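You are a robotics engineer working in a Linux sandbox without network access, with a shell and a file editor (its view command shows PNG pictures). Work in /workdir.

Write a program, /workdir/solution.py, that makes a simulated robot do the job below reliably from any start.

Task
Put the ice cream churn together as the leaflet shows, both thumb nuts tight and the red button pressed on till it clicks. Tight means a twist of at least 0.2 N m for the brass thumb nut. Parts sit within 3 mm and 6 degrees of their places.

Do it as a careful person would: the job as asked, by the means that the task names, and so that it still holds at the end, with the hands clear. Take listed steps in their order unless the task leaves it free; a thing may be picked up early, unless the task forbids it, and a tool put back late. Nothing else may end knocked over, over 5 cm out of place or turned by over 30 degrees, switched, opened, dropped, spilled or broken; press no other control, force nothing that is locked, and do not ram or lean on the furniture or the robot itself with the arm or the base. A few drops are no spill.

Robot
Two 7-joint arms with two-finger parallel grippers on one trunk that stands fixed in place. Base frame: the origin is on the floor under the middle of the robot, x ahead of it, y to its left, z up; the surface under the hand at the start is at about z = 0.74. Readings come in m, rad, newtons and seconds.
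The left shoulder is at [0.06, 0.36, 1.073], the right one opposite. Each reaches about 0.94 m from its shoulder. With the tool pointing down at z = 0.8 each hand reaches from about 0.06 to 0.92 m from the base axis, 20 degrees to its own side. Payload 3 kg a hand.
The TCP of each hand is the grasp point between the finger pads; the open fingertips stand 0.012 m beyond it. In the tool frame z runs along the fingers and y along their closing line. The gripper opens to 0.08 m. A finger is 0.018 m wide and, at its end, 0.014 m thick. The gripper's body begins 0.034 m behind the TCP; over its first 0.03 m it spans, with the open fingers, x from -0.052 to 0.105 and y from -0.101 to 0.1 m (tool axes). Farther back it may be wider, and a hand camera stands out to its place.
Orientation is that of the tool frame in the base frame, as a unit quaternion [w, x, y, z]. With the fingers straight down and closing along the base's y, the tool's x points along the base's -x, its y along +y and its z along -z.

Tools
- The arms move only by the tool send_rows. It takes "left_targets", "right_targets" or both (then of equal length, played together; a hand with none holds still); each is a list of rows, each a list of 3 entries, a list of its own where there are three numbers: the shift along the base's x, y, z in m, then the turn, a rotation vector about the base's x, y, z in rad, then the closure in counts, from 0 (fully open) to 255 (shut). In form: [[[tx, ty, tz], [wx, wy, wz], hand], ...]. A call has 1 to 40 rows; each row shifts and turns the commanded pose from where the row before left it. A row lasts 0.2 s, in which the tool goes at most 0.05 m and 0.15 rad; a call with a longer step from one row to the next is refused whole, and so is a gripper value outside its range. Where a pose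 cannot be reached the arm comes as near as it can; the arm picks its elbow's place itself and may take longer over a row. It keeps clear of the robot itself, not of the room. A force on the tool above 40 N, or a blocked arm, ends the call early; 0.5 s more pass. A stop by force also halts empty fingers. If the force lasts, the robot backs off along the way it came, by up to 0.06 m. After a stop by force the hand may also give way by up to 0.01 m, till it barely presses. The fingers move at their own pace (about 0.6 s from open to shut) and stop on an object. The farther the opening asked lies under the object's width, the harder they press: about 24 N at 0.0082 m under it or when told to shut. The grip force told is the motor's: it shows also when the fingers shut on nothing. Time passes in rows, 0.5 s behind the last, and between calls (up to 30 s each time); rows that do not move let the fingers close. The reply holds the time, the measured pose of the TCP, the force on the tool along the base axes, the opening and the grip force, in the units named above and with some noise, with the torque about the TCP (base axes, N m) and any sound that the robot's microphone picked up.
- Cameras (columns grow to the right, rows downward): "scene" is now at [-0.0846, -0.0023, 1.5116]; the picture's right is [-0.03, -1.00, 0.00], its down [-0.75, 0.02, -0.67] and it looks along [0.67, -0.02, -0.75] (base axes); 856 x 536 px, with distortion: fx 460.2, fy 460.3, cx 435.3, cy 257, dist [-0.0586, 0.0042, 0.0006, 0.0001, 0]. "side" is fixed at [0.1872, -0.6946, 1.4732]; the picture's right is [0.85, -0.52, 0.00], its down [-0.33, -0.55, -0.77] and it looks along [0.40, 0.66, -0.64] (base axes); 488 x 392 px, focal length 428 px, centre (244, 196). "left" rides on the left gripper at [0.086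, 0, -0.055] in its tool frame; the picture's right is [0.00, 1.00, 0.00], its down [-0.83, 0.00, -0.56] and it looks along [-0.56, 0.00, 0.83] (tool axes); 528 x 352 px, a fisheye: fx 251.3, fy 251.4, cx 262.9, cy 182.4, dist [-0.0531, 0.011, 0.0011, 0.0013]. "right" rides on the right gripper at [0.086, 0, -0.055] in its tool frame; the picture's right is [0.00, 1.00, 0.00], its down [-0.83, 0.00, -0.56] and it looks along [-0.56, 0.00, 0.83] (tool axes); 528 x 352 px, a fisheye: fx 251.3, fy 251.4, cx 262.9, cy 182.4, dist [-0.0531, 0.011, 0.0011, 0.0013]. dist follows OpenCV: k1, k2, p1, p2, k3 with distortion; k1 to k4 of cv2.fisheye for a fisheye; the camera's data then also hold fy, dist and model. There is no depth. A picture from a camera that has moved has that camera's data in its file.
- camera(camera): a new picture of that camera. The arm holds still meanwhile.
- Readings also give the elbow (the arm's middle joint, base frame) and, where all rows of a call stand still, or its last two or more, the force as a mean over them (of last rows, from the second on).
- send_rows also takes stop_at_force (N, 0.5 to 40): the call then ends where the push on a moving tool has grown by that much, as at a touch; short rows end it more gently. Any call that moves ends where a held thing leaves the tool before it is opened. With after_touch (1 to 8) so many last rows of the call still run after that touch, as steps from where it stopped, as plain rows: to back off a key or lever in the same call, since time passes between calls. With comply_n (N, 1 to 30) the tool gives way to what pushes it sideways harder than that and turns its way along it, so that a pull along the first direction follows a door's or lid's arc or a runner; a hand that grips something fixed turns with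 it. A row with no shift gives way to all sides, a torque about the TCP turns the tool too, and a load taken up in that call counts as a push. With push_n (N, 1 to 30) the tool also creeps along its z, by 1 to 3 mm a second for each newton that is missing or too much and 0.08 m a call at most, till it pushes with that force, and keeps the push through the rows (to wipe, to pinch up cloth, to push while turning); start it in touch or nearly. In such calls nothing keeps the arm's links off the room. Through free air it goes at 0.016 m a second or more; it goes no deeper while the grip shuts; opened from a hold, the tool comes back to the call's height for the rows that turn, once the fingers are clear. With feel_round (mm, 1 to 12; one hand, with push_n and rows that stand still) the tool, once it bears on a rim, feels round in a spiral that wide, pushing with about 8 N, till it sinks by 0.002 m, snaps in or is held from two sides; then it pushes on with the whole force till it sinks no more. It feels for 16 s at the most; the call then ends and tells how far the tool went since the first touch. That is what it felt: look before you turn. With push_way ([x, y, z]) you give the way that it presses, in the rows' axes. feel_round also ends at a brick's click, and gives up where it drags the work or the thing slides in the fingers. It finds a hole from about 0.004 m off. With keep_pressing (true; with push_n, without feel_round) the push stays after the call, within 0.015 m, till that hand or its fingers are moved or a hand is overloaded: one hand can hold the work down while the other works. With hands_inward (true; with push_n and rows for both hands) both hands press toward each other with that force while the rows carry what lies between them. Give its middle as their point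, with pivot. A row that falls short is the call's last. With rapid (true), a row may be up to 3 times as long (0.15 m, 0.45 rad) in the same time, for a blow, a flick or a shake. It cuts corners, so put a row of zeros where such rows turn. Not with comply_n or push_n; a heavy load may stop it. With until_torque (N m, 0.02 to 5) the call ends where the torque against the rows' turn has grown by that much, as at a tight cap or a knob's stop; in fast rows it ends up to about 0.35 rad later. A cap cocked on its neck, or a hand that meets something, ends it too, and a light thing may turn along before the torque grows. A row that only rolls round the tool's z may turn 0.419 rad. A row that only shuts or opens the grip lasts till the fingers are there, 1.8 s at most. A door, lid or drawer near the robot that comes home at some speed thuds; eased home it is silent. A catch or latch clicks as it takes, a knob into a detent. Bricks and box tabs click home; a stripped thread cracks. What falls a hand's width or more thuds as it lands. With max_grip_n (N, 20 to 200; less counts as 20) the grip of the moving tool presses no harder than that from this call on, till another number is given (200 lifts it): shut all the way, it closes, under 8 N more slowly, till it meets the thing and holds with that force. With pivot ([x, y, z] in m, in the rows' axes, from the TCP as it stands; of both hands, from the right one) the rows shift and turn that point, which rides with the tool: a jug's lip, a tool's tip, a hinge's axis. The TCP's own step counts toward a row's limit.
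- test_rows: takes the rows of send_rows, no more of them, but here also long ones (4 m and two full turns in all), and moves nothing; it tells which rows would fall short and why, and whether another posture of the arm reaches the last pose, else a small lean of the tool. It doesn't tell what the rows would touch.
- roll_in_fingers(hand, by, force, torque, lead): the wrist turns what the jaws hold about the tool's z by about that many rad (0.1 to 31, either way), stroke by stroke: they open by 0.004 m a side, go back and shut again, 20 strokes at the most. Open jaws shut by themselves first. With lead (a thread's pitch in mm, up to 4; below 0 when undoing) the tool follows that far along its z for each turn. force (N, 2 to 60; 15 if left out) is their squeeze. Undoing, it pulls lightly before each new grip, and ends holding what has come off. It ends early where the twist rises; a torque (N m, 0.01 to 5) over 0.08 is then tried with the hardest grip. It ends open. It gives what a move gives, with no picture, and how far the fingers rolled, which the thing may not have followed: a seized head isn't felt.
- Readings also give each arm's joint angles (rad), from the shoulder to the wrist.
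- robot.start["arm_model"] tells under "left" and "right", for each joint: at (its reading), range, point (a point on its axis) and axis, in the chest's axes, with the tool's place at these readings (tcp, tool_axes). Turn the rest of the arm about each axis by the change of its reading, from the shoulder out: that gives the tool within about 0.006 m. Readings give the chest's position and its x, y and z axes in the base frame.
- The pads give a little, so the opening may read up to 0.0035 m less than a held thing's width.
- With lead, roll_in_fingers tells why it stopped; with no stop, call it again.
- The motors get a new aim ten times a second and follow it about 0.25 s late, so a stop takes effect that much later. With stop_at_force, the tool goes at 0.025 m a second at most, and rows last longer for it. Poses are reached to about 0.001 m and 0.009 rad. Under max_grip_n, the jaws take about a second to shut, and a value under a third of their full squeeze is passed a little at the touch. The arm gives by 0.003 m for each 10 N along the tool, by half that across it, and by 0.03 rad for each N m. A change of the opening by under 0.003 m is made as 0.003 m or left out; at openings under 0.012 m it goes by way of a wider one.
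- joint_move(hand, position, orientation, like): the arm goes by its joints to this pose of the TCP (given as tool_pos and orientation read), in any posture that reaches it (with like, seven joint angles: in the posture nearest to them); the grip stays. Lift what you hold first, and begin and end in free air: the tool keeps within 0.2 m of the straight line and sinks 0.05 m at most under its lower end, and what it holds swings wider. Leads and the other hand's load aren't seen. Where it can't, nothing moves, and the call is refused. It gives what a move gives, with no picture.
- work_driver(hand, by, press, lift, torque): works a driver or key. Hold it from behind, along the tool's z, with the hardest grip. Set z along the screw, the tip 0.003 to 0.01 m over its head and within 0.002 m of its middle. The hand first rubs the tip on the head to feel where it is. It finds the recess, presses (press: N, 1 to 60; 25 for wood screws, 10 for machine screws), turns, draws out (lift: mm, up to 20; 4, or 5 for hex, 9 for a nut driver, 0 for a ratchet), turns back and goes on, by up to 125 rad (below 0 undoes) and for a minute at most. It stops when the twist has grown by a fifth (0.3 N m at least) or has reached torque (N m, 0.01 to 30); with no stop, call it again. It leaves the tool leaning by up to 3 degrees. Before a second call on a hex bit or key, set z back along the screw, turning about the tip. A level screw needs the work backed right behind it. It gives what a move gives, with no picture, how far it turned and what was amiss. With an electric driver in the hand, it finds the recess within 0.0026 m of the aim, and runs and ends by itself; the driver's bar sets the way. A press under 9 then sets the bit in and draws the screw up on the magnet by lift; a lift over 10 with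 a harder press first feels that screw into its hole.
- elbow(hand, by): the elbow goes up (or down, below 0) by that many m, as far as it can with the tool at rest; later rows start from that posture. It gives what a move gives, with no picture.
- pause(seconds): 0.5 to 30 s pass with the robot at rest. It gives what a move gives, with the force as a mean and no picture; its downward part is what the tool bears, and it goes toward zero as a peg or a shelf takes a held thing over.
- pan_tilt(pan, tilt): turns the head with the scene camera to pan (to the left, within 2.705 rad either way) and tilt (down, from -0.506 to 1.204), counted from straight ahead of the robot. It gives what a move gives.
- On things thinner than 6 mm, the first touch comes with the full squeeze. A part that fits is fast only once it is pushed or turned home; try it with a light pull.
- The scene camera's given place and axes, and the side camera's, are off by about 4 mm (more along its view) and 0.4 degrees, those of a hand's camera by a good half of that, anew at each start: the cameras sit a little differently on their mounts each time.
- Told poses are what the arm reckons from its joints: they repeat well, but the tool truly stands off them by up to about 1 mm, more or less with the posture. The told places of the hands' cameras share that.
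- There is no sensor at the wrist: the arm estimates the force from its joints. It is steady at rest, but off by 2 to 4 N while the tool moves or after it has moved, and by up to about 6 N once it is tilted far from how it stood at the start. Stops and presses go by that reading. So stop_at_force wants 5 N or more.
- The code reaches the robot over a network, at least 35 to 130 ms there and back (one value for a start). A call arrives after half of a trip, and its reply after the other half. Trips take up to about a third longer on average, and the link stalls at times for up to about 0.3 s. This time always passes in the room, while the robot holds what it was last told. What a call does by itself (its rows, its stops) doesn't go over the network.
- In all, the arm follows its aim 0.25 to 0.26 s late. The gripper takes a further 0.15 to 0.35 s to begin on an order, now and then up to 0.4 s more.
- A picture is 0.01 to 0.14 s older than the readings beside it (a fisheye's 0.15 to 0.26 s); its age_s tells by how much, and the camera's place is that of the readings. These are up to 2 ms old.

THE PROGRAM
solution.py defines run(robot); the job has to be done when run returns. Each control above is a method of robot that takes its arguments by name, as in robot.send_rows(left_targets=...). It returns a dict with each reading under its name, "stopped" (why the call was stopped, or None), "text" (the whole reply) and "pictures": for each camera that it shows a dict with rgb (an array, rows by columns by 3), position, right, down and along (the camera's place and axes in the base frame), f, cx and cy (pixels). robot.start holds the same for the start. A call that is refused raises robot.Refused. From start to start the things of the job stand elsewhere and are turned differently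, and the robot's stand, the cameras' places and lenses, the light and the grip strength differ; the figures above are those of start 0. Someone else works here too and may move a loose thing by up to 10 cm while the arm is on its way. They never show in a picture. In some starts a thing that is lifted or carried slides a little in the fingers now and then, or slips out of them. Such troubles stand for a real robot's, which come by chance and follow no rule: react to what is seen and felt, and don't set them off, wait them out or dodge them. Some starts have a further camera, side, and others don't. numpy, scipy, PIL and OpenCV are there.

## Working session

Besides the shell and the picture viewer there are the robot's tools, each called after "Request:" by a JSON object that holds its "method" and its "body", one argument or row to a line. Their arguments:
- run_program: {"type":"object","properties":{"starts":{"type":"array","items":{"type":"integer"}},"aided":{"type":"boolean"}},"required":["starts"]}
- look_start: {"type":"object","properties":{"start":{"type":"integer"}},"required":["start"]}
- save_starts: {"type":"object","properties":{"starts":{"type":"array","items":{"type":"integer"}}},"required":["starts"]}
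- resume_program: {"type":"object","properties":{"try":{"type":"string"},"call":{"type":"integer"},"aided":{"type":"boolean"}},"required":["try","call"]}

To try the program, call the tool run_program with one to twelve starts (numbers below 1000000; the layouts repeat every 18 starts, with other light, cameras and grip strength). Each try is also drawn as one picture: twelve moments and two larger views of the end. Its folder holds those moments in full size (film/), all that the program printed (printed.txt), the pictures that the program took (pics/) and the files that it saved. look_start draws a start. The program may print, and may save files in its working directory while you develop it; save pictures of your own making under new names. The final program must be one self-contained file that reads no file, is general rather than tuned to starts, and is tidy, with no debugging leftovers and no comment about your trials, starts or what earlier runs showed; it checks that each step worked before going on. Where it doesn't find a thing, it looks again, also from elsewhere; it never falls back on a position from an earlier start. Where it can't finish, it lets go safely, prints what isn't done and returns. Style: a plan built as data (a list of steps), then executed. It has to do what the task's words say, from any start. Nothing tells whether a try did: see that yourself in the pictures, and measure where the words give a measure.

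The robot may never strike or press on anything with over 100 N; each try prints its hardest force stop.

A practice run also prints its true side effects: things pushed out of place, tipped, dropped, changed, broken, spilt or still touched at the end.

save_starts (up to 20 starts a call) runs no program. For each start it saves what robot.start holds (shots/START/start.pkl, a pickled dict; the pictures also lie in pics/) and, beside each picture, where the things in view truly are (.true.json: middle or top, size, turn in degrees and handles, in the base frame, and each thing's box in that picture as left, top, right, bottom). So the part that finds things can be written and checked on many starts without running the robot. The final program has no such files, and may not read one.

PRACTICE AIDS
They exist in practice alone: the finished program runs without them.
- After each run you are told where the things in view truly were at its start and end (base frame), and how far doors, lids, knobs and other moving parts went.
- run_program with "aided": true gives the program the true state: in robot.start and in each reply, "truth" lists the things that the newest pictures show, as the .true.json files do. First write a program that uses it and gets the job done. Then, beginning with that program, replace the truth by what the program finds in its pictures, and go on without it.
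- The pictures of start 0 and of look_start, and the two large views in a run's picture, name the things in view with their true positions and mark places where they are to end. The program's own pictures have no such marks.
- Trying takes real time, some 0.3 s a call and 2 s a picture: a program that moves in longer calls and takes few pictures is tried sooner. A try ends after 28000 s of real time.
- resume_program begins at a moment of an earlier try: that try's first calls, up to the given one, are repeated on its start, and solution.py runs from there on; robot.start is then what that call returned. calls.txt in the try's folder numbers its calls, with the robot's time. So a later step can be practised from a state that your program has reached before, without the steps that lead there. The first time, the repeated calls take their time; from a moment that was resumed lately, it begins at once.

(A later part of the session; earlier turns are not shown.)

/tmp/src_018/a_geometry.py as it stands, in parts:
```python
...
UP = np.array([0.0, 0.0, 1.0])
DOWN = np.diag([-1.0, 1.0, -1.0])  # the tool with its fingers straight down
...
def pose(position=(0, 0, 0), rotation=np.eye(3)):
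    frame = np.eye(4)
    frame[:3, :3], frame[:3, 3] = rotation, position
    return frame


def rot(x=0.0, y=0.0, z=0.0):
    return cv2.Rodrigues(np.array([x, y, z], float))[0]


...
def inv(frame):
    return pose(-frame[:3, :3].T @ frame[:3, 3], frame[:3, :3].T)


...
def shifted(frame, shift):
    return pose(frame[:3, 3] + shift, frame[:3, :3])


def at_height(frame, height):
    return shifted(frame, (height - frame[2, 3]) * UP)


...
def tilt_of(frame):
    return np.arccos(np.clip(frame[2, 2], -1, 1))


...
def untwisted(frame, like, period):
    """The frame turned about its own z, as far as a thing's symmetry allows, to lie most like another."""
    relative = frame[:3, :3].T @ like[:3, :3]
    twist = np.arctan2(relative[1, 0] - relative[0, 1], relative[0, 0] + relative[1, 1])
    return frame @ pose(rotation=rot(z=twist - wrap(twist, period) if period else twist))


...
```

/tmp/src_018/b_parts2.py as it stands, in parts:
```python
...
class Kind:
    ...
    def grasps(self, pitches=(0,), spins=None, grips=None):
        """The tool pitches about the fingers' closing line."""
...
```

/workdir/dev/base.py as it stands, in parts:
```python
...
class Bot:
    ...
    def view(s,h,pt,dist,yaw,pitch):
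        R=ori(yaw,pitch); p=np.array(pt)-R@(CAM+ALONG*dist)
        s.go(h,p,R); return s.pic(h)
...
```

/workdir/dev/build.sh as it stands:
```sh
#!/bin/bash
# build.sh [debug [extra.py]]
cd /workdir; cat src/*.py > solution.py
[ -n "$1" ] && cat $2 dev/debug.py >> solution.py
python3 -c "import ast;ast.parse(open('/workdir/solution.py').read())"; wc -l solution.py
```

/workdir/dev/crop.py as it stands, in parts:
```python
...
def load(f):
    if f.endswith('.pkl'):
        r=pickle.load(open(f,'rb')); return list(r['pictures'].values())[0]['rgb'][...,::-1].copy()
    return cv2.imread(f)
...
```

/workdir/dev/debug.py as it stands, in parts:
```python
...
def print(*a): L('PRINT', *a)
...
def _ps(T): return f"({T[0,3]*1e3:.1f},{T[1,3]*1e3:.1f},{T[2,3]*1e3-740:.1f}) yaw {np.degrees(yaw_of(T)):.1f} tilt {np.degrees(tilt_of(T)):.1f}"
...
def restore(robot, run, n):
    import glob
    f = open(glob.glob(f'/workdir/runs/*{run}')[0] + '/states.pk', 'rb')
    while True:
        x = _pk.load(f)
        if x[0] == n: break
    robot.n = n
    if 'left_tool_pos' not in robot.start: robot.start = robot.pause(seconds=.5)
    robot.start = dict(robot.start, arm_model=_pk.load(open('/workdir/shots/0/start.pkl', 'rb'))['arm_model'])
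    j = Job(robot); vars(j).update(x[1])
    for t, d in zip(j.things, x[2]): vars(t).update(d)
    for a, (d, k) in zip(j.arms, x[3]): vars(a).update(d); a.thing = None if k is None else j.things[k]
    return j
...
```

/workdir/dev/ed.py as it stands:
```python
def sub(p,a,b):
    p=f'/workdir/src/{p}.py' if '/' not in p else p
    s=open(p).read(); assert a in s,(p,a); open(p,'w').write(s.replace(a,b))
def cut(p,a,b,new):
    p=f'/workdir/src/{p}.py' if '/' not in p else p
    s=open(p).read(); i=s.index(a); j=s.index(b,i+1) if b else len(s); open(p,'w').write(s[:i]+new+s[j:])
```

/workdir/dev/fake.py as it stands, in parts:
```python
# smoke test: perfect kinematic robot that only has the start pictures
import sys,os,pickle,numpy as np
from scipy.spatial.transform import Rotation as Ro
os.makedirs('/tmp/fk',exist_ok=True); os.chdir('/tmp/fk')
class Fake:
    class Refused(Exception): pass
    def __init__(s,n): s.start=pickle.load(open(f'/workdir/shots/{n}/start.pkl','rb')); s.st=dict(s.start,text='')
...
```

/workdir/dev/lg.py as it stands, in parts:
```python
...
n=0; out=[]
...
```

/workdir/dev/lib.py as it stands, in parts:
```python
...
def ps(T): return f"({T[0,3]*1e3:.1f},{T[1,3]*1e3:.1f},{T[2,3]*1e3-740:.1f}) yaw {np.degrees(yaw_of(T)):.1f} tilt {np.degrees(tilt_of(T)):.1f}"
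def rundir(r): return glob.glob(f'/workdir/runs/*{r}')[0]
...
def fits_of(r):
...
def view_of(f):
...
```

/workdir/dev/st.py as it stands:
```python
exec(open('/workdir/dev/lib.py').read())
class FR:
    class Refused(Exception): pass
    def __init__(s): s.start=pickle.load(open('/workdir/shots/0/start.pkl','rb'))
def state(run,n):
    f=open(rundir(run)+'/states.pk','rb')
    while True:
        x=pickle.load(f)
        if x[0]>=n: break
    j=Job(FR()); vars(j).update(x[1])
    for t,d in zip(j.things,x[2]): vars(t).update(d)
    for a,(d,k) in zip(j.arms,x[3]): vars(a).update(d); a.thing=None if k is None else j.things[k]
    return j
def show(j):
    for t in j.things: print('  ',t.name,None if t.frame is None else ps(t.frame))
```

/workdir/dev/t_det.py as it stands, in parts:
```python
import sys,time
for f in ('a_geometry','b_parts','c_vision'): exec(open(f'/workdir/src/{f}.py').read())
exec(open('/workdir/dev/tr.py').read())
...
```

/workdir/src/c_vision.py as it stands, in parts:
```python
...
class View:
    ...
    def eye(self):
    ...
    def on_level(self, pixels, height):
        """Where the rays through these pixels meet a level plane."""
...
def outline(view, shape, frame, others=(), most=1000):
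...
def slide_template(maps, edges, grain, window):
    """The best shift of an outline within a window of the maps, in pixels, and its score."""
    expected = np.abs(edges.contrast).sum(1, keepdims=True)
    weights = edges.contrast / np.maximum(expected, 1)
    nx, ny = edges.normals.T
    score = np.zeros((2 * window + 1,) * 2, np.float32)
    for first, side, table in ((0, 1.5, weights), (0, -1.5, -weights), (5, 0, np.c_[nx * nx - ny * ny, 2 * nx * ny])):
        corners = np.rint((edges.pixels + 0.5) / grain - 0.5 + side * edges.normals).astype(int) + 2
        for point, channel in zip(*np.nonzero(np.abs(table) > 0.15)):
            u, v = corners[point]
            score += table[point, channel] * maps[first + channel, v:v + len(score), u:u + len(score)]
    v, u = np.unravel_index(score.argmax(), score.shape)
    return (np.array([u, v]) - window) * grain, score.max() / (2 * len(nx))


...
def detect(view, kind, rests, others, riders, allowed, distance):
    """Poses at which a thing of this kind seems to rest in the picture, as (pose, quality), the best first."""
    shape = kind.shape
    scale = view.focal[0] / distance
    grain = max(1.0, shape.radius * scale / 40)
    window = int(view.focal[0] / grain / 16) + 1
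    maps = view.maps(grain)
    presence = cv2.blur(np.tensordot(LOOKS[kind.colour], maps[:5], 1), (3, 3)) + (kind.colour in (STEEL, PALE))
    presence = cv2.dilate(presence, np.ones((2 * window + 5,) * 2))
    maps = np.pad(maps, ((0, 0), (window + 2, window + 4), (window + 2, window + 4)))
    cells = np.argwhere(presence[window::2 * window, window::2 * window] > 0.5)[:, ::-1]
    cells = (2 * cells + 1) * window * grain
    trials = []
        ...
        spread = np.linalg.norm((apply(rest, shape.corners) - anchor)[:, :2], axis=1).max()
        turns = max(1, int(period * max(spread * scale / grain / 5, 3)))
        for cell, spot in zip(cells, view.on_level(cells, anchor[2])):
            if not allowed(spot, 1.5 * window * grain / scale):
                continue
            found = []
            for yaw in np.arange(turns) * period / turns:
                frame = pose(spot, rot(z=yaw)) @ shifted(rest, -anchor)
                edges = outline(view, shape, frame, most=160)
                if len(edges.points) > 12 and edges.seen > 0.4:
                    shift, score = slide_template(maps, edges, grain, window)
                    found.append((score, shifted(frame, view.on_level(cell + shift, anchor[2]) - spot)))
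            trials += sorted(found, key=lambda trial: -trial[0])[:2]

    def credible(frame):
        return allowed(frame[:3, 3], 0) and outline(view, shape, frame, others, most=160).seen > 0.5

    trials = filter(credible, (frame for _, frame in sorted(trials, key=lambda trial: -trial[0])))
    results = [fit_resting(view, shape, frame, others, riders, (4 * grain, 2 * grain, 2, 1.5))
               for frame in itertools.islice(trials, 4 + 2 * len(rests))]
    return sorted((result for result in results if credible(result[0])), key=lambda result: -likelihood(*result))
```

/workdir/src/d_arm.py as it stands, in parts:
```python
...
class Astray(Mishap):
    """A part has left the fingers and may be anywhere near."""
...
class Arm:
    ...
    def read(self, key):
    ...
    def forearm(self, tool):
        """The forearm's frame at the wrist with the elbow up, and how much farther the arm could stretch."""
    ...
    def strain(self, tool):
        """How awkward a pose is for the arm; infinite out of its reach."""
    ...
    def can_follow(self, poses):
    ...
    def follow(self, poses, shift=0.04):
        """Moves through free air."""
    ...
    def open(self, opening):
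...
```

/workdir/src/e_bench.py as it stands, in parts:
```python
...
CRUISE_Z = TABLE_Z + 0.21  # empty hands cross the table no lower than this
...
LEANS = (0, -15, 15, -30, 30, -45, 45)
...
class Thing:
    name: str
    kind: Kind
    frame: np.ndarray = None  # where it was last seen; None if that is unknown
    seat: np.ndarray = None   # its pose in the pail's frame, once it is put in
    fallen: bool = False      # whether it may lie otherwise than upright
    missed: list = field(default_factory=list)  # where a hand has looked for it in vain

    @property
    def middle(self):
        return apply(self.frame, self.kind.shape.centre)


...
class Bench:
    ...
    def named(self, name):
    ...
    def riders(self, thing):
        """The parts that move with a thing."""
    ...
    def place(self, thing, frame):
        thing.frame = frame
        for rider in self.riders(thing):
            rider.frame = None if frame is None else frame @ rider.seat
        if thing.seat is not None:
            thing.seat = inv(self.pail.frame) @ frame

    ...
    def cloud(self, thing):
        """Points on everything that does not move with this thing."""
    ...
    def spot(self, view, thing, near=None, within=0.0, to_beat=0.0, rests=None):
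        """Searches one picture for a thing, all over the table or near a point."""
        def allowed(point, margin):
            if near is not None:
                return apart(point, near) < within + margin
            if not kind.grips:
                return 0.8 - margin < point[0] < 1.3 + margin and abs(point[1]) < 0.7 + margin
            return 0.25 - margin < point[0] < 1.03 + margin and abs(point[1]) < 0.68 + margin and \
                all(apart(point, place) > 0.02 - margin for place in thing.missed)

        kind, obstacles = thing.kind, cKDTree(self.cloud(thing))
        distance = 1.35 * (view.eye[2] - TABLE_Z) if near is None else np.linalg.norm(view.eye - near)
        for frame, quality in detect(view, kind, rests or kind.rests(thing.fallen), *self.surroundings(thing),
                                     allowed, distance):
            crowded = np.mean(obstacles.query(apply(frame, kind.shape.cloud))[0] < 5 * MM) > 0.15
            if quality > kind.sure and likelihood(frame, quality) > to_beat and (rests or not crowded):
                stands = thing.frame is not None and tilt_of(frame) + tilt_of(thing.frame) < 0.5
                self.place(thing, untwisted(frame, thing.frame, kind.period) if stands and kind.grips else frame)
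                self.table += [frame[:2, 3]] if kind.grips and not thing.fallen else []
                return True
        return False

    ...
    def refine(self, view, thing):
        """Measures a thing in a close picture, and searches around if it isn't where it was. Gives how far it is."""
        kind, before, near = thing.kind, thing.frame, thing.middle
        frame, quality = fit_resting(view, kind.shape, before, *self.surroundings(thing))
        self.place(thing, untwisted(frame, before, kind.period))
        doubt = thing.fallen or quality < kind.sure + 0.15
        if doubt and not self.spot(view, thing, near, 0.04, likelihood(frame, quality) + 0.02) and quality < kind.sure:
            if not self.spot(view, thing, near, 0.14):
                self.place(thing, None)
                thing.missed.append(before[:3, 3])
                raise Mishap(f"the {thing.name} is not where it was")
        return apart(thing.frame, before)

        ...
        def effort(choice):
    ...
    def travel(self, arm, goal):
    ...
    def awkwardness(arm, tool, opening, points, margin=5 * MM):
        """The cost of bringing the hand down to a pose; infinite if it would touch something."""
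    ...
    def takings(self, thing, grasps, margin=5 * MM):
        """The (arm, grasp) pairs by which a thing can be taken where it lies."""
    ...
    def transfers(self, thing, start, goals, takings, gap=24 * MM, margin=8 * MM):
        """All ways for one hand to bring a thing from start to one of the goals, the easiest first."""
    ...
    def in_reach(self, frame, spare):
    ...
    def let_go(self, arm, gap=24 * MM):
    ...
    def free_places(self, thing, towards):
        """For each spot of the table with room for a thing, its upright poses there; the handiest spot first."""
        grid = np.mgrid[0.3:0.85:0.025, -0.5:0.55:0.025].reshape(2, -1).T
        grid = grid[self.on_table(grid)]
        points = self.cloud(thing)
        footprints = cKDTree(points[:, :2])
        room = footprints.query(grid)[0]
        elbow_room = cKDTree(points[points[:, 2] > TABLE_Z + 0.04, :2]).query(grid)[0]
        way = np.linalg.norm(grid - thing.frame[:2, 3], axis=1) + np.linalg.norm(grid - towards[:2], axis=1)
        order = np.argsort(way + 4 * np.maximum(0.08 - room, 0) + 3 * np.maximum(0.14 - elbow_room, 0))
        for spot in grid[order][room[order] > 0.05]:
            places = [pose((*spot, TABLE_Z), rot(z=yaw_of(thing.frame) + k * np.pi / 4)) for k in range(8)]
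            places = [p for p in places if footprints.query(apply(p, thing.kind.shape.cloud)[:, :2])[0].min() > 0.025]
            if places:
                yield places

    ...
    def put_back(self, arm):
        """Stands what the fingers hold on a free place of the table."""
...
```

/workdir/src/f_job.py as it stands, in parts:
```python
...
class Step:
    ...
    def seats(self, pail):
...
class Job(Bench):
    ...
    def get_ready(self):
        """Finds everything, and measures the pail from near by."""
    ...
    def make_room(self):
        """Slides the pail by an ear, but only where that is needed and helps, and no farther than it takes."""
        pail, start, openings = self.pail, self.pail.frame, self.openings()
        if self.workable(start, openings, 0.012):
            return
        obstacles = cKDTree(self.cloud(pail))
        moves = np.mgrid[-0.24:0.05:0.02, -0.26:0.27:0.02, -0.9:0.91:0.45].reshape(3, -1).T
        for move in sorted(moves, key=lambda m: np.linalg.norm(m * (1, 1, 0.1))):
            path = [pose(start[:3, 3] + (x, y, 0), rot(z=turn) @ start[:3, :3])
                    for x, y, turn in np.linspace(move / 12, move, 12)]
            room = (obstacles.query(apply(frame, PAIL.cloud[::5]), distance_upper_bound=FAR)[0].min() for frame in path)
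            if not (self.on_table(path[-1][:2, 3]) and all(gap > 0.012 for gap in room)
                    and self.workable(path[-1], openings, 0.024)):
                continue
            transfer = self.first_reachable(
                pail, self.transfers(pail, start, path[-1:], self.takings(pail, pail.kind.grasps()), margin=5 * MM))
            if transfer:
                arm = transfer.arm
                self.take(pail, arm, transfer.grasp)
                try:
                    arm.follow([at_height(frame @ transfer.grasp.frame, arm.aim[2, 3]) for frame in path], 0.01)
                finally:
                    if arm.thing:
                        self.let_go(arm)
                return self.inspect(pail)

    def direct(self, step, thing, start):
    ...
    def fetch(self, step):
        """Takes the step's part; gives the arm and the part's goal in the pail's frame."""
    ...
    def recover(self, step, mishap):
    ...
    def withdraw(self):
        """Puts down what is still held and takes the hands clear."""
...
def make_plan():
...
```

```bash
cd /workdir; cp -r src /tmp/src_020; python3 dev/sm.py 020; tail -22 runs/020_start16/log.txt | cut -c1-220
```

```text
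0: can; pad; lid; elb; bri; relay; elb; nut; !234 nut: pail is not where it was; !267 nut: pail is nowhere to be seen; nut T@-0.8:-.15,.08,.17,.31,.08; nut T@-1.6:.27,-.08,.14,-.11; nut; nut T@-0.9:.08,-.11,.14,.08,.2,-.14,-.08,-.17,-.12; cra; elb; relay; but; snap; but; !500 The churn is put together.; cpu99
2: can; pad; lid; elb; bri; elb; nut; nut T@-0.7:.11,.15,.08,.08,.12,.24,-.08,.09,.21; nut; nut T@-0.7:.11,-.18,-.17,.13,-.15,-.14,-.16,-.15,-.15; cra; snap; but; but; elb; !394 The churn is put together.; cpu29
6: can; pad; lid; bri p1; elb; nut p1; nut T@-1.6:-.11,.08,-.12,-.12,.08,.14,.09,-.18; nut; nut T@-0.7:.08,.18,-.11,-.18,.08; elb; elb; cra; snap; but p1; but; !426 The churn is put together.; cpu30
7: SLIDE@21; !37 can: can is not in fingers; can; pad; lid; elb; relay; bri; nut p1; nut T@-1.4:-.14,.16,-.09,.18,.19,-.14,-.1,.18,.09,.24; nut; nut T@-1.1:.1,-.11,.22,-.1,.11,.11,-.08,-.19,-.13,.18,.3; relay; cra p1; but; snap; but; elb; !512 The churn is put together.; cpu57
8: can; pad; lid; relay; bri p2; nut; nut T@-0.9:-.17,-.22,.1,-.16,.1,.15,.2,-.13,-.14,-.1,.21,-.09; nut; nut T@-1.4:.09,-.13,.14,.17,.31,.09,.12,-.2,.13; relay; elb; cra; but; snap; but; elb; !455 The churn is put together.; cpu47
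9: can; pad; lid; bri; nut p1; nut T@-0.7:-.09,.08,-.11,-.12,.12,.09,.22,-.13,-.15,-.17,-.21; nut; nut T@-0.7:.09,-.08,.08,.22,-.13,-.2,-.09; !356 crank: crank is not in fingers; relay; cra p1; but; snap; but; elb; !442 The churn is put together.; cpu78
10: can; pad; lid; elb; relay; bri; relay; nut p1; nut T@-0.9:.09,.1,.2,-.11,-.15; nut; nut T@-0.9:.15,-.17,.08,.11,-.17,-.09,-.09,-.12,-.09,.2; elb; relay; cra; but; snap; but; !463 The churn is put together.; cpu47
11: elb; can; pad; lid; elb; bri; relay; nut p1; nut T@-1.7:.14,.09,-.09,.12,.1,.16,.1,.12,.19,.08,.18,.09; nut; nut T@-1.3:.1,.2,.23,.14,.17,.24; elb; cra; but p1; snap; but; !450 The churn is put together.; cpu39
12: SLIDE@19; elb; can; relay; pad; relay; lid; bri; nut p1; nut T@-0.7:.08,-.11,.18,-.14,-.14,-.08,-.12,-.13,-.18; nut; nut T@-0.6:.09,.08,.08,.19,-.1,-.09; !408 crank: crank does not lie as it did; !419 crank: crank is not in fingers; cra p1; relay; snap; but; but; elb; !512 The churn is put together.; cpu68
15: can p1; pad; lid; bri; relay; elb; nut p1; nut T@-0.7:-.09,-.15,-.15,-.08,.11,-.08,.21; nut; nut T@-0.7:-.17,.13,.08,.23,-.08,-.11; cra p2; but; snap; but; !439 The churn is put together.; cpu41
16: SLIDE@19; can; !53 paddle: no hand can bring paddle to pail; !55 paddle: no hand can bring paddle to pail; !57 paddle: no hand can bring paddle to pail; !59 paddle: no hand can bring paddle to pail; !61 paddle: no hand can bring paddle to pail; !63 paddle: no hand can bring paddle to pail; !65 paddle: no hand can bring paddle to pail; !67 paddle: no hand can bring paddle to pail; !69 paddle: no hand can bring paddle to pail; !71 paddle: no hand can bring paddle to pail; !73 paddle: no hand can bring paddle to pail; !75 paddle: no hand can bring paddle to pail; !76 Not done: paddle, lid, bridge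, nut, nut, crank, button; cpu74
17: !19 can: can is not in fingers; can; pad; lid; !102 bridge: bridge does not lie as it did; bri; relay; nut p1; nut T@-1.2:.19,-.17,-.21,.21,.14,.08,.29; nut; nut T@-0.4:-.1,.11,.28; elb; cra; but; snap; but; elb; !452 The churn is put together.; cpu52
#67 camera inspect>look_at>look {camera: left} 
    fit refine paddle q=0.92 (816.7,359.6,-0.1) yaw 51.4 tilt 0.0 d=[ 0.1 -0.  -0.1] r=[0.  0.  0.1]
PRINT paddle: no hand can bring the paddle to the pail
#68  inspect>look_at>travel {left: 4} t=152.0 (814.9,360.4,250.0) F[0.6,-1.1,-0.6] Tz-0.03 o=79.6 g=0.0 q7=0.0,0.8,-0.0,1.1,0.0,1.2,-1.9 
#69 camera inspect>look_at>look {camera: left} 
    fit refine paddle q=0.94 (816.6,359.6,-0.1) yaw 51.4 tilt 0.0 d=[-0.1 -0.  -0.1] r=[ 0.   0.  -0.1]
PRINT paddle: no hand can bring the paddle to the pail
#70  inspect>look_at>travel {left: 4} t=157.2 (814.9,360.4,250.0) F[0.6,-1.0,-0.5] Tz-0.03 o=79.6 g=0.1 q7=0.0,0.8,-0.0,1.1,0.0,1.2,-1.9 
#71 camera inspect>look_at>look {camera: left} 
    fit refine paddle q=0.91 (816.7,359.6,-0.0) yaw 51.3 tilt 0.0 d=[ 0.1  0.  -0. ] r=[ 0.  0. -0.]
PRINT paddle: no hand can bring the paddle to the pail
#72  inspect>look_at>travel {left: 4} t=162.5 (814.9,360.4,250.0) F[0.6,-1.0,-0.6] Tz-0.05 o=79.6 g=0.1 q7=0.0,0.8,-0.0,1.1,0.0,1.2,-1.9 
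#73 camera inspect>look_at>look {camera: left} 
    fit refine paddle q=0.91 (816.6,359.6,-0.1) yaw 51.4 tilt 0.0 d=[-0.1  0.  -0.1] r=[0.  0.  0.1]
PRINT paddle: no hand can bring the paddle to the pail
#74  inspect>look_at>travel {left: 4} t=167.8 (814.9,360.4,250.0) F[0.7,-1.0,-0.7] Tz-0.04 o=79.6 g=0.0 q7=0.0,0.8,-0.0,1.1,0.0,1.2,-1.9 
#75 camera inspect>look_at>look {camera: left} 
    fit refine paddle q=0.89 (816.6,359.6,-0.1) yaw 51.3 tilt 0.0 d=[-0.  -0.  -0.1] r=[ 0.   0.  -0.1]
PRINT paddle: no hand can bring the paddle to the pail
#76  withdraw>park {left: 20} t=174.4 (356.9,690.7,433.3) F[-0.3,-0.6,-0.3] Tz0.05 o=79.6 g=0.0 q7=-0.4,-0.4,-0.4,2.2,-0.1,1.3,-0.4 
PRINT Not done: paddle, lid, bridge, nut, nut, crank, button
END cpu 74.99105375
```

```bash
cd /workdir && cat dev/tw.py; python3 dev/tw.py 020 | cut -c1-330
```

```text
# tw.py NNN : nut turn relative to the pail (truth) against twist readings; * = stroke stopped by torque
import sys,glob,re
for d in sorted(glob.glob(f'/workdir/runs/{sys.argv[1]}_*'),key=lambda d:int(d.split('start')[1])):
    pail=None;nut=None;rows=[];tool=None;g=0;stop=''
    for l in list(open(d+'/log.txt'))+['PRINT SEATED']:
        m=re.search(r' t=\S+ \(([-\d.]+),([-\d.]+),([-\d.]+)\).* g=([\d.]+)',l)
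        if m: tool=[float(m[1]),float(m[2])]; g=float(m[4]) if float(m[4])>10 else g
        if 'until_torque' in l: m=re.search(r'stopped in row (\d+)',l); stop='*'+m[1] if m else ''
        m=re.search(r'TRUE (bridge|nut) \((-?\d+),(-?\d+)\) z (\d+)\S+ yaw (\S+)',l)
        if m and m[1]=='bridge': pail=float(m[5])
        if m and m[1]=='nut' and tool and abs(int(m[2])-tool[0])+abs(int(m[3])-tool[1])<25: nut=float(m[5])
        if l.startswith('PRINT TWIST') and nut is not None: rows.append((float(l.split()[2]),float(l.split()[3]),nut-pail,pail,stop))
        if l.startswith('PRINT SEATED') and rows:
            w=lambda a:(a+180)%360-180
            k=[i for i,r in enumerate(rows) if abs(w(r[2]-rows[-1][2]))<36 and r[0]<2][0]
            print(d.split('start')[1],'g%d'%g,'left',rows[k][0],' '.join('%d%s'%(w(r[2]-rows[-1][2]),r[4] or ':%d'%(r[1]*100)) for r in rows[k:k+24]),'| pail',w(rows[-1][3]-rows[k][3])); rows=[]
0 g23 left -0.0 31:2 20:8 10:17 1:31 1*3 0*3 1*3 1*3 0*4 | pail -11.0
0 g24 left -1.0 2*5 2:27 1*2 0*3 0*3 1:14 1:2 0*4 | pail -4.0
0 g24 left -0.0 30:2 19:8 14:3 8:20 7*3 3*3 2*3 1*3 0*3 | pail -3.0
2 g27 left -0.0 30:4 18:12 7:24 4*3 3*2 1*4 1*3 0:21 | pail -1.0
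2 g26 left 0.0 27:2 22:5 12:13 9*3 7*3 6*3 3*3 1*3 0*2 | pail -1.0
6 g23 left -0.0 31:3 19:8 8*6 3*4 2*3 1:14 1:5 1:-1 1*4 0*3 0:7 0:9 0:1 0*3 | pail -3.0
6 g24 left 0.0 31:1 20:8 9:18 7*3 5*3 2*4 1*3 1*3 0*3 | pail -2.0
7 g22 left 0.0 26:0 14:16 11*3 7:18 7:6 6:19 4*3 2*3 2*3 1:18 1:9 1:24 0*3 | pail -4.0
7 g21 left 0.0 28:3 17:11 9*5 6*3 1:6 1*3 1:18 1:5 0:30 0*3 0*2 | pail -3.0
8 g26 left 0.0 34:0 24:10 18:15 9:20 6*3 5*3 2*4 0:21 0*3 | pail -2.0
8 g25 left 0.0 31:2 20:14 17:0 10:17 1:31 2*3 1:12 1*3 1:6 1:13 1*2 1*3 0*2 | pail -3.0
9 g28 left 0.0 27:3 17*6 11:12 11:9 5:22 2*3 1*3 0*3 0*3 | pail -2.0
9 g27 left 0.0 31:1 19:8 9:22 7*3 6*3 3*3 1*3 0*3 | pail -2.0
10 g27 left 0.0 34:5 26:0 18:10 9:20 4*4 0*4 0*3 0*3 0*3 | pail -7.0
10 g27 left -0.0 32:5 24:3 17:11 8*6 4*3 2*3 2*2 1*3 0:20 | pail -5.0
11 g25 left 0.0 32:3 20:12 13*5 5:10 1*3 1:16 1:10 1:4 1*3 1*3 0*3 -1:19 -1:8 -1:18 0*3 | pail -4.0
11 g26 left 0.0 33:2 22:7 16*5 9:20 5*3 2:23 1:14 1:6 1:17 0*3 0:24 | pail -2.0
12 g23 left 0.0 31:-4 19:5 8:18 5*3 4*3 1*3 1*3 0*3 0*3 | pail -7.0
12 g23 left -0.0 28:6 16:8 5:19 2*3 1*2 1*3 1*2 1*3 0*3 | pail -4.0
15 g27 left -0.0 27:4 23:1 13:11 10*3 3:21 2*3 1*3 0*3 0*3 | pail -4.0
15 g27 left 0.2 35:-3 24:3 22*3 20:13 12:8 5:23 1*4 0*2 0*3 0*3 | pail -4.0
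17 g26 left -0.0 28:1 22:-5 13:19 5*6 3*3 2*3 2:21 0:14 0:8 0:28 0*3 | pail -3.0
17 g27 left 0.0 25:6 14:11 3:28 2*3 1*2 1*2 1*3 0*2 | pail -3.0
```

```bash
cd /workdir && python3 dev/lg.py 020_start0 230 275 | grep -v "TRUE \(can\|paddle\|lid\|bridge\)" | cut -c1-190
```

```text
#230 screw_down>_o>open {left: 1} (610.5,80.0,151.7) F[2.9,-0.4,0.9] Tz0.17 o=35.7 g=0.1
 230 PRINT TWIST -0.8 -0.04
#231 screw_down {left: 3} (610.3,80.2,176.5) F[1.4,-0.9,-0.5] Tz0.06 o=35.7 g=0.1
#232 confirm>look_at>travel {left: 4} (609.2,79.9,184.8) F[2.3,-0.8,-0.4] Tz0.17 o=35.7 g=0.0
#233 travel>_o>open {left: 1} (609.2,79.8,184.7) F[2.3,-0.8,-0.5] Tz0.16 o=80.0 g=0.0
 234 fit refine pail q=0.23 (602.3,-13.8,-0.1) yaw 84.1 tilt 0.0 d=[-1. -0.5 -0.1] r=[-0. 0. -2.6]
 234 detect pail 1.8s 0.48 (587.4,-10.1,0.0) yaw 110.0 tilt 0.0; 0.47 (587.4,-10.1,0.0) yaw 104.4 tilt 0.0
 234 detect pail 3.0s 0.48 (587.4,-10.1,0.0) yaw 110.0 tilt 0.0; 0.47 (587.4,-10.1,0.0) yaw 104.4 tilt 0.0
 234 PRINT nut: the pail is not where it was
#236 pan_tilt find>survey {pan: 0.05,tilt: 0.8}
 237 detect pail 2.3s 0.29 (902.9,-4.4,0.0) yaw 129.8 tilt 0.0; 0.20 (877.1,283.4,0.0) yaw 138.2 tilt 0.0
#238 find>travel {left: 19} (671.8,168.9,309.1) F[0.7,-0.5,1.3] Tz0.32 o=80.0 g=0.1
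 239 detect pail 3.3s 0.22 (571.5,-61.0,0.0) yaw 73.8 tilt 0.0; 0.20 (567.0,-59.6,0.0) yaw 70.9 tilt 0.0
#241 find>travel {right: 19} (670.4,-170.6,309.6) F[-0.2,0.1,0.8] Tz-0.04 o=49.6 g=0.0
#242 travel>_o>open {right: 1} (670.4,-170.7,309.7) F[-0.2,0.2,0.9] Tz-0.04 o=79.6 g=0.1
 243 detect pail 2.8s 0.17 (782.7,343.5,0.0) yaw 44.7 tilt 0.0; 0.16 (784.5,348.2,0.0) yaw 50.8 tilt 0.0
#245 find>travel {left: 14} (621.1,359.1,309.8) F[2.6,-0.7,1.7] Tz0.07 o=80.0 g=0.1
 246 detect pail 3.1s 0.19 (592.2,19.2,0.0) yaw 27.5 tilt 0.0; 0.13 (803.7,670.3,0.0) yaw 105.5 tilt 0.0
#248 find>travel {right: 14} (619.3,-360.7,310.0) F[0.4,-0.1,-0.8] Tz-0.07 o=79.6 g=0.0
 249 detect pail 2.1s 0.18 (516.4,293.0,0.0) yaw 54.2 tilt 0.0; 0.15 (638.8,121.7,0.0) yaw 59.7 tilt 0.0
#251 find>travel {left: 19} (420.8,98.4,309.6) F[1.3,-1.0,-1.0] Tz0.28 o=80.0 g=0.1
 252 detect pail 3.0s 0.18 (674.6,666.6,0.0) yaw 105.0 tilt 0.0; 0.14 (667.8,665.6,0.0) yaw 177.2 tilt 0.0
#254 find>travel {right: 19} (419.5,-100.5,310.2) F[-0.6,0.0,-0.8] Tz-0.11 o=79.6 g=0.2
 255 detect pail 2.5s 0.16 (720.3,-19.8,0.0) yaw 163.8 tilt 0.0; 0.12 (897.4,660.7,0.0) yaw 3.7 tilt 0.0
#257 find>travel {left: 10} (421.2,448.4,309.3) F[2.7,0.0,1.9] Tz0.24 o=80.0 g=0.0
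 258 detect pail 2.8s 0.21 (765.1,631.0,0.0) yaw 10.8 tilt 0.0; 0.18 (632.6,-152.4,0.0) yaw 95.5 tilt 0.0
#260 find>travel {right: 10} (419.5,-450.6,310.1) F[0.4,1.0,0.0] Tz-0.02 o=79.6 g=0.1
 261 detect pail 1.5s 0.21 (576.3,118.5,0.0) yaw 115.2 tilt 0.0; 0.13 (516.1,0.9,0.0) yaw 56.8 tilt 0.0
#263 find>travel {left: 26} (721.9,297.6,310.3) F[3.5,1.0,-1.2] Tz0.13 o=80.0 g=0.0
 264 detect pail 3.1s 0.23 (579.2,-55.5,0.0) yaw 52.0 tilt 0.0; 0.18 (605.9,8.3,0.0) yaw 47.8 tilt 0.0
#266 find>travel {right: 26} (720.8,-299.5,311.8) F[0.8,-0.2,0.6] Tz-0.02 o=79.6 g=0.0
 267 detect pail 2.2s 0.29 (584.2,5.3,0.0) yaw 99.8 tilt 0.0; 0.15 (549.9,123.0,0.0) yaw 14.4 tilt 0.0
 267 PRINT nut: the pail is nowhere to be seen
#269 pan_tilt find>survey {pan: 0.05,tilt: 0.8}
 270 detect pail 2.3s 0.92 (585.6,-4.7,0.0) yaw 75.2 tilt 0.0; 0.91 (585.6,-4.7,0.0) yaw 75.2 tilt 0.0
#271 confirm>look_at>travel {left: 21} (611.2,86.2,184.7) F[1.9,0.8,1.4] Tz0.18 o=80.0 g=0.1
 272 fit refine pail q=0.78 (587.0,-11.3,0.0) yaw 75.0 tilt 0.0 d=[ 1.3 -6.6 0. ] r=[ 0. -0. -0.2]
 272 detect pail 2.0s 0.77 (587.0,-11.3,0.0) yaw 75.0 tilt 0.0; 0.77 (587.0,-11.3,0.0) yaw 75.0 tilt 0.0
 272 fit check_churn pail q=0.91 (586.8,-11.0,-0.3) yaw 74.8 tilt 0.0 d=[-0.1 0.3 -0.3] r=[ 0. 0. -0.3]
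 272 fit confirm nut q=0.71 (611.7,79.6,133.7) yaw 133.4 tilt 0.0 d=[ 0.3 0.3 -0.3] r=[ 0. 0. 15.2]
 272 PRINT SEATED nut [ 93.9 -0.13 133.72] 0.71
 272 fit confirm nut q=0.70 (611.5,79.4,134.0) yaw 132.1 tilt 0.0 d=[ 0. 0.1 -0. ] r=[-0. 0. 14.]
#273 screw_down>_o>open {left: 1} (611.0,86.5,184.7) F[1.8,0.8,1.4] Tz0.17 o=36.5 g=0.2
#274 screw_down>roll {left: 2} (611.1,86.5,184.4) F[3.1,0.8,1.0] Tz-0.03 o=36.5 g=0.0
#275 screw_down>settle {left: 5} (612.8,80.0,150.5) F[1.8,-0.9,0.4] Tz0.27 o=36.5 g=0.0
```

```bash
cd /workdir && cat > /tmp/t.py <<'E'
exec(open('/workdir/dev/st.py').read())
import time
j=state('020_start16',60); show(j)
plan=make_plan(); step=plan[1]; th=j.named('paddle')[0]
seat=step.seats(j.pail.frame)[0]
for a in j.arms:
    print(a.name,a.forearm(pose((*seat[:2,3],CRUISE_Z+.05),DOWN))[1],[round(a.strain(at_height(seat@g.frame,(seat@g.frame)[2,3]+.1)),2) for g in th.kind.grasps(grips=1)])
print([a.name for a in j.in_reach(seat,.008)])
tk=list(j.takings(th,th.kind.grasps(LEANS))); print(len(tk),{a.name for a,_ in tk})
for k,pl in enumerate(j.free_places(th,seat[:3,3])):
    print(k,ps(pl[0]),[a.name for a in j.in_reach(pl[0],.03)],len(j.direct(step,th,pl[0])))
    if k>60: break
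E
python3 /tmp/t.py
```

```text
   pail (737.8,-49.7,0.0) yaw 115.9 tilt 0.0
   leaflet (1099.5,114.5,0.0) yaw 3.1 tilt 0.0
   carton (1140.8,617.8,0.0) yaw -15.5 tilt 0.0
   lid (845.2,505.3,0.0) yaw -2.0 tilt 0.0
   bridge (556.7,-132.7,0.0) yaw 88.7 tilt 0.0
   can (738.5,-49.7,12.0) yaw -3.9 tilt 0.0
   paddle (816.6,359.6,0.0) yaw 51.4 tilt 0.0
   crank (556.4,117.0,0.0) yaw -34.6 tilt 0.0
   nut (588.3,181.8,0.0) yaw -19.8 tilt 0.0
   nut (875.3,93.7,0.0) yaw 37.8 tilt 0.0
   button (630.7,-176.7,0.0) yaw -0.2 tilt 0.0
left 0.002914184871406378 [inf, inf, inf, inf]
right 0.04851341298071066 [np.float64(0.09), np.float64(0.26), np.float64(0.25), np.float64(0.09)]
['right']
18 {'left'}
0 (800.0,275.0,0.0) yaw 51.4 tilt 0.0 ['left'] 0
1 (800.0,250.0,0.0) yaw 51.4 tilt 0.0 ['left'] 0
2 (775.0,175.0,0.0) yaw 51.4 tilt 0.0 ['left'] 0
3 (800.0,300.0,0.0) yaw 51.4 tilt 0.0 ['left'] 0
4 (800.0,225.0,0.0) yaw 51.4 tilt 0.0 ['left'] 0
5 (775.0,200.0,0.0) yaw 51.4 tilt 0.0 ['left'] 0
6 (800.0,200.0,0.0) yaw 51.4 tilt 0.0 ['left'] 0
7 (775.0,225.0,0.0) yaw 51.4 tilt 0.0 ['left'] 0
8 (800.0,325.0,0.0) yaw 51.4 tilt 0.0 ['left'] 0
9 (800.0,175.0,0.0) yaw 51.4 tilt 0.0 ['left'] 0
10 (775.0,250.0,0.0) yaw 51.4 tilt 0.0 ['left'] 0
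11 (825.0,325.0,0.0) yaw 51.4 tilt 0.0 [] 0
12 (825.0,300.0,0.0) yaw 51.4 tilt 0.0 [] 0
13 (775.0,275.0,0.0) yaw 51.4 tilt 0.0 ['left'] 0
14 (825.0,275.0,0.0) yaw 51.4 tilt 0.0 [] 0
15 (825.0,350.0,0.0) yaw 51.4 tilt 0.0 [] 0
16 (825.0,250.0,0.0) yaw 51.4 tilt 0.0 [] 0
17 (750.0,200.0,0.0) yaw 51.4 tilt 0.0 ['left'] 0
18 (825.0,225.0,0.0) yaw 51.4 tilt 0.0 [] 0
19 (800.0,350.0,0.0) yaw 51.4 tilt 0.0 ['left'] 0
20 (825.0,200.0,0.0) yaw 51.4 tilt 0.0 [] 0
21 (775.0,300.0,0.0) yaw 51.4 tilt 0.0 ['left'] 0
22 (750.0,225.0,0.0) yaw 51.4 tilt 0.0 ['left'] 0
23 (825.0,175.0,0.0) yaw 51.4 tilt 0.0 [] 0
24 (750.0,250.0,0.0) yaw 51.4 tilt 0.0 ['left'] 0
25 (775.0,325.0,0.0) yaw 51.4 tilt 0.0 ['left'] 0
26 (750.0,275.0,0.0) yaw 51.4 tilt 0.0 ['left'] 0
27 (725.0,200.0,0.0) yaw 51.4 tilt 0.0 ['left'] 0
28 (725.0,225.0,0.0) yaw 51.4 tilt 0.0 ['left'] 0
29 (750.0,300.0,0.0) yaw 51.4 tilt 0.0 ['left'] 0
30 (750.0,175.0,0.0) yaw 51.4 tilt 0.0 ['left'] 0
31 (725.0,250.0,0.0) yaw 51.4 tilt 0.0 ['left'] 0
32 (775.0,350.0,0.0) yaw 51.4 tilt 0.0 ['left'] 0
33 (725.0,275.0,0.0) yaw 51.4 tilt 0.0 ['left'] 0
34 (750.0,325.0,0.0) yaw 51.4 tilt 0.0 ['left'] 0
35 (700.0,200.0,0.0) yaw 51.4 tilt 0.0 ['left'] 0
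36 (825.0,375.0,0.0) yaw 51.4 tilt 0.0 [] 0
37 (800.0,375.0,0.0) yaw 51.4 tilt 0.0 ['left'] 0
38 (700.0,225.0,0.0) yaw 51.4 tilt 0.0 ['left'] 0
39 (800.0,150.0,0.0) yaw 51.4 tilt 0.0 [] 0
40 (725.0,300.0,0.0) yaw 51.4 tilt 0.0 ['left'] 0
41 (700.0,250.0,0.0) yaw 51.4 tilt 0.0 ['left'] 0
42 (750.0,350.0,0.0) yaw 51.4 tilt 0.0 ['left'] 0
43 (775.0,375.0,0.0) yaw 51.4 tilt 0.0 ['left'] 0
44 (700.0,275.0,0.0) yaw 51.4 tilt 0.0 ['left'] 0
45 (775.0,150.0,0.0) yaw 51.4 tilt 0.0 ['left'] 0
46 (725.0,175.0,0.0) yaw 51.4 tilt 0.0 ['left'] 0
47 (725.0,325.0,0.0) yaw 51.4 tilt 0.0 ['left'] 0
48 (675.0,225.0,0.0) yaw 51.4 tilt 0.0 ['left'] 0
49 (700.0,300.0,0.0) yaw 51.4 tilt 0.0 ['left'] 0
50 (675.0,250.0,0.0) yaw 51.4 tilt 0.0 ['left'] 0
51 (725.0,350.0,0.0) yaw 51.4 tilt 0.0 ['left'] 0
52 (750.0,375.0,0.0) yaw 51.4 tilt 0.0 ['left'] 0
53 (675.0,275.0,0.0) yaw 51.4 tilt 0.0 ['left'] 0
54 (700.0,325.0,0.0) yaw 51.4 tilt 0.0 ['left'] 0
55 (700.0,175.0,0.0) yaw 51.4 tilt 0.0 ['left'] 0
56 (675.0,300.0,0.0) yaw 51.4 tilt 0.0 ['left'] 0
57 (775.0,400.0,0.0) yaw 51.4 tilt 0.0 ['left'] 0
58 (750.0,150.0,0.0) yaw 51.4 tilt 0.0 ['left'] 0
59 (825.0,150.0,0.0) yaw 96.4 tilt 0.0 [] 0
60 (650.0,250.0,0.0) yaw 51.4 tilt 0.0 ['left'] 0
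61 (725.0,375.0,0.0) yaw 51.4 tilt 0.0 ['left'] 0
```

```bash
cd /workdir && cat > /tmp/t.py <<'E'
exec(open('/workdir/dev/st.py').read())
import time
j=state('020_start16',60)
plan=make_plan(); step=plan[1]; th=j.named('paddle')[0]
seat=step.seats(j.pail.frame)[0]
tk=list(j.takings(th,th.kind.grasps(LEANS)))
for k,pl in enumerate(j.free_places(th,seat[:3,3])):
    if len(j.in_reach(pl[0],.03))==2: print(k,ps(pl[0]),len(pl),[len(j.direct(step,th,p)) for p in pl[:2]],[len(j.transfers(th,th.frame,[p],tk)) for p in pl])
E
python3 /tmp/t.py; python3 - <<'E'
import json,glob
for s in range(18):
    t=json.load(open(f'/workdir/shots/{s}/pics/000_scene.true.json'))
    t=t if isinstance(t,list) else t.get('things',t)
    if s==0: print(t[0], [x['name'] for x in t])
E
```

```text
{'name': 'wooden churn pail', 'centre': [0.604, -0.009, 0.815], 'size': [0.212, 0.164, 0.15], 'yaw': -93.0, 'tilt': 0, 'foot_top_z': [0.74, 0.89], 'box': [374, 191, 478, 282]} ['wooden churn pail', 'churn can', 'churn paddle', 'blue can lid', 'red churn bridge', 'churn crank', 'brass thumb nut', 'brass thumb nut', 'red crank button', 'churn leaflet']
```

```bash
cd /workdir && python3 - <<'E'
exec(open('/workdir/dev/ed.py').read())
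sub('c_vision','''    """The best shift of an outline within a window of the maps, in pixels, and its score."""''','''    """How well an outline matches the maps at each shift within a window."""''')
sub('c_vision','''    v, u = np.unravel_index(score.argmax(), score.shape)
    return (np.array([u, v]) - window) * grain, score.max() / (2 * len(nx))
''','''    return score / max(len(nx), 1)
''')
sub('c_vision','''                edges = outline(view, shape, frame, most=160)
                if len(edges.points) > 12 and edges.seen > 0.4:
                    shift, score = slide_template(maps, edges, grain, window)
                    found.append((score, shifted(frame, view.on_level(cell + shift, anchor[2]) - spot)))
''','''                outlines = [outline(view, mark, frame @ seat, most=160) for mark, seat in landmarks]
                if len(outlines[0].points) > 12 and outlines[0].seen > 0.4:
                    score = sum(slide_template(maps, edges, grain, window) for edges in outlines)
                    _, best, _, shift = cv2.minMaxLoc(score)
                    pixel = cell + grain * (np.array(shift) - window)
                    found.append((best, shifted(frame, view.on_level(pixel, anchor[2]) - spot)))
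''')
sub('c_vision','''    shape = kind.shape
    scale =''','''    shape = kind.shape
    landmarks = [(shape, np.eye(4)), *(rider for rider in riders if rider[0].radius > 0.1)]
    scale =''')
sub('e_bench','''    frame: np.ndarray = None  # where it was last seen; None if that is unknown
''','''    frame: np.ndarray = None  # where it is; None if that is unknown
    last: np.ndarray = None   # where it was last seen
''')
sub('e_bench','''        thing.frame = frame
        for rider''','''        thing.frame, thing.last = frame, thing.last if frame is None else frame
        for rider''')
sub('e_bench','''                stands = thing.frame is not None and tilt_of(frame) + tilt_of(thing.frame) < 0.5
                self.place(thing, untwisted(frame, thing.frame, kind.period)''','''                stands = thing.last is not None and tilt_of(frame) + tilt_of(thing.last) < 0.5
                self.place(thing, untwisted(frame, thing.last, kind.period)''')
sub('e_bench','''                thing.missed.append(before[:3, 3])
''','''                thing.missed += [] if self.riders(thing) else [before[:3, 3]]
''')
sub('e_bench','''        for spot in grid[order][room[order] > 0.05]:
''','''        for gap, spot in itertools.product((0.025, 0.012), grid[order][room[order] > 0.04]):
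''')
sub('e_bench',"[0].min() > 0.025]","[0].min() > gap]")
sub('f_job','''        for move in sorted(moves, key=lambda m: np.linalg.norm(m * (1, 1, 0.1))):
''','''        for move in sorted(moves, key=effort):
''')
sub('f_job','''        pail, start, openings = self.pail''','''        def effort(move):
            hands = self.in_reach(shifted(start, move * (1, 1, 0)), 0.024)
            return np.linalg.norm(move * (1, 1, 0.1)) - 0.03 * len(hands)

        pail, start, openings = self.pail''')
E
cat > /tmp/t.py <<'E'
exec(open('/workdir/dev/st.py').read())
import time
j=state('020_start0',233)
f=[f for f in fits_of('020_start0') if f['n']==234][0]; v=view_of(f)
t=time.process_time(); print(j.refine(v,j.pail),ps(j.pail.frame),time.process_time()-t)
for run in ('020_start16','020_start12','020_start7','018_start13'):
    n=int([l for l in open(rundir(run)+'/log.txt') if 'test_rows' in l][0].split()[0][1:])
    j=state(run,n-1); t=time.process_time()
    class Done(Exception): pass
    def fr(th,tr):
        if tr: raise Done(ps(j.pail.frame)+' -> '+ps(tr[0].goal))
    j.first_reachable=fr
    try: j.make_room(); r=None
    except Done as e: r=e
    print(run,r,'%.1f'%(time.process_time()-t))
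E
python3 /tmp/t.py
```

```text
0.016101060591076164 (587.4,-10.6,0.0) yaw 74.8 tilt 0.0 2.371764049
020_start16 (738.1,152.5,0.0) yaw 89.9 tilt 0.0 -> (678.1,-47.5,0.0) yaw 89.9 tilt 0.0 16.2
020_start12 (768.9,-3.3,0.0) yaw 101.5 tilt 0.0 -> (728.9,-3.3,0.0) yaw 101.5 tilt 0.0 3.3
020_start7 (589.1,35.7,0.0) yaw 6.7 tilt 0.0 -> (569.1,-24.3,0.0) yaw 6.7 tilt 0.0 6.9
018_start13 (781.2,-40.5,0.0) yaw 4.5 tilt 0.0 -> (721.2,-0.5,0.0) yaw 56.1 tilt 0.0 4.5
```

```bash
cd /workdir && cat > dev/x_fall.py <<'E'

def run(robot):
    j, plan = Job(robot), make_plan()
    j.get_ready()
    rng = np.random.default_rng(int(robot.start['left_tool_pos'][0] * 1e4))
    steps = {s.part: s for s in plan}
    for name in ('crank', 'paddle', 'nut', 'button', 'lid', 'bridge', 'can'):
        step = steps[name]
        try:
            for k in range(4):
                try:
                    arm, _ = j.fetch(step); th = arm.thing; th.frame = arm.tool @ arm.hold
                    place = next(j.free_places(th, arm.shoulder))[0]
                    tool = shifted(place, (0.05 if name in ('paddle', 'can') else .11) * UP) @ inv(arm.hold)
                    pts = j.cloud(th)
                    for _ in range(50):
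                        a = rng.uniform(0, 6.28); T = pose(tool[:3, 3], rot(np.cos(a) * .9, np.sin(a) * .9) @ tool[:3, :3])
                        if j.awkwardness(arm, T, .08, pts, .02) < np.inf and arm.can_follow([tool, T]): break
                    else: T = tool
                    j.travel(arm, tool); arm.follow([T]); j.let_go(arm, .06); arm.follow([shifted(T, .05 * UP)])
                    break
                except Mishap as m:
                    print('prelude', m); j.recover(step, m)
            last = Astray(th, 'was let fall')
            for k in range(6):
                try:
                    j.recover(step, last)
                    if k == 0: print('FOUND', name, None if th.frame is None else _ps(th.frame))
                    arm, _ = j.fetch(step); print('OK', name); j.put_back(arm); break
                except (Mishap, robot.Refused) as m:
                    print(m); last = m
        except (Mishap, robot.Refused) as m:
            print('GAVE UP', m)
    j.withdraw()
E
dev/build.sh debug dev/x_fall.py; timeout 60 python3 dev/fake.py 2; grep -E "PRINT|Error|END" /tmp/fk/log.txt | head -5
```

```text
1675 solution.py
PRINT prelude the crank is not in the fingers
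PRINT prelude the crank is not in the fingers
PRINT prelude the crank is not in the fingers
PRINT prelude the crank is not in the fingers
UnboundLocalError: cannot access local variable 'th' where it is not associated with a value
```

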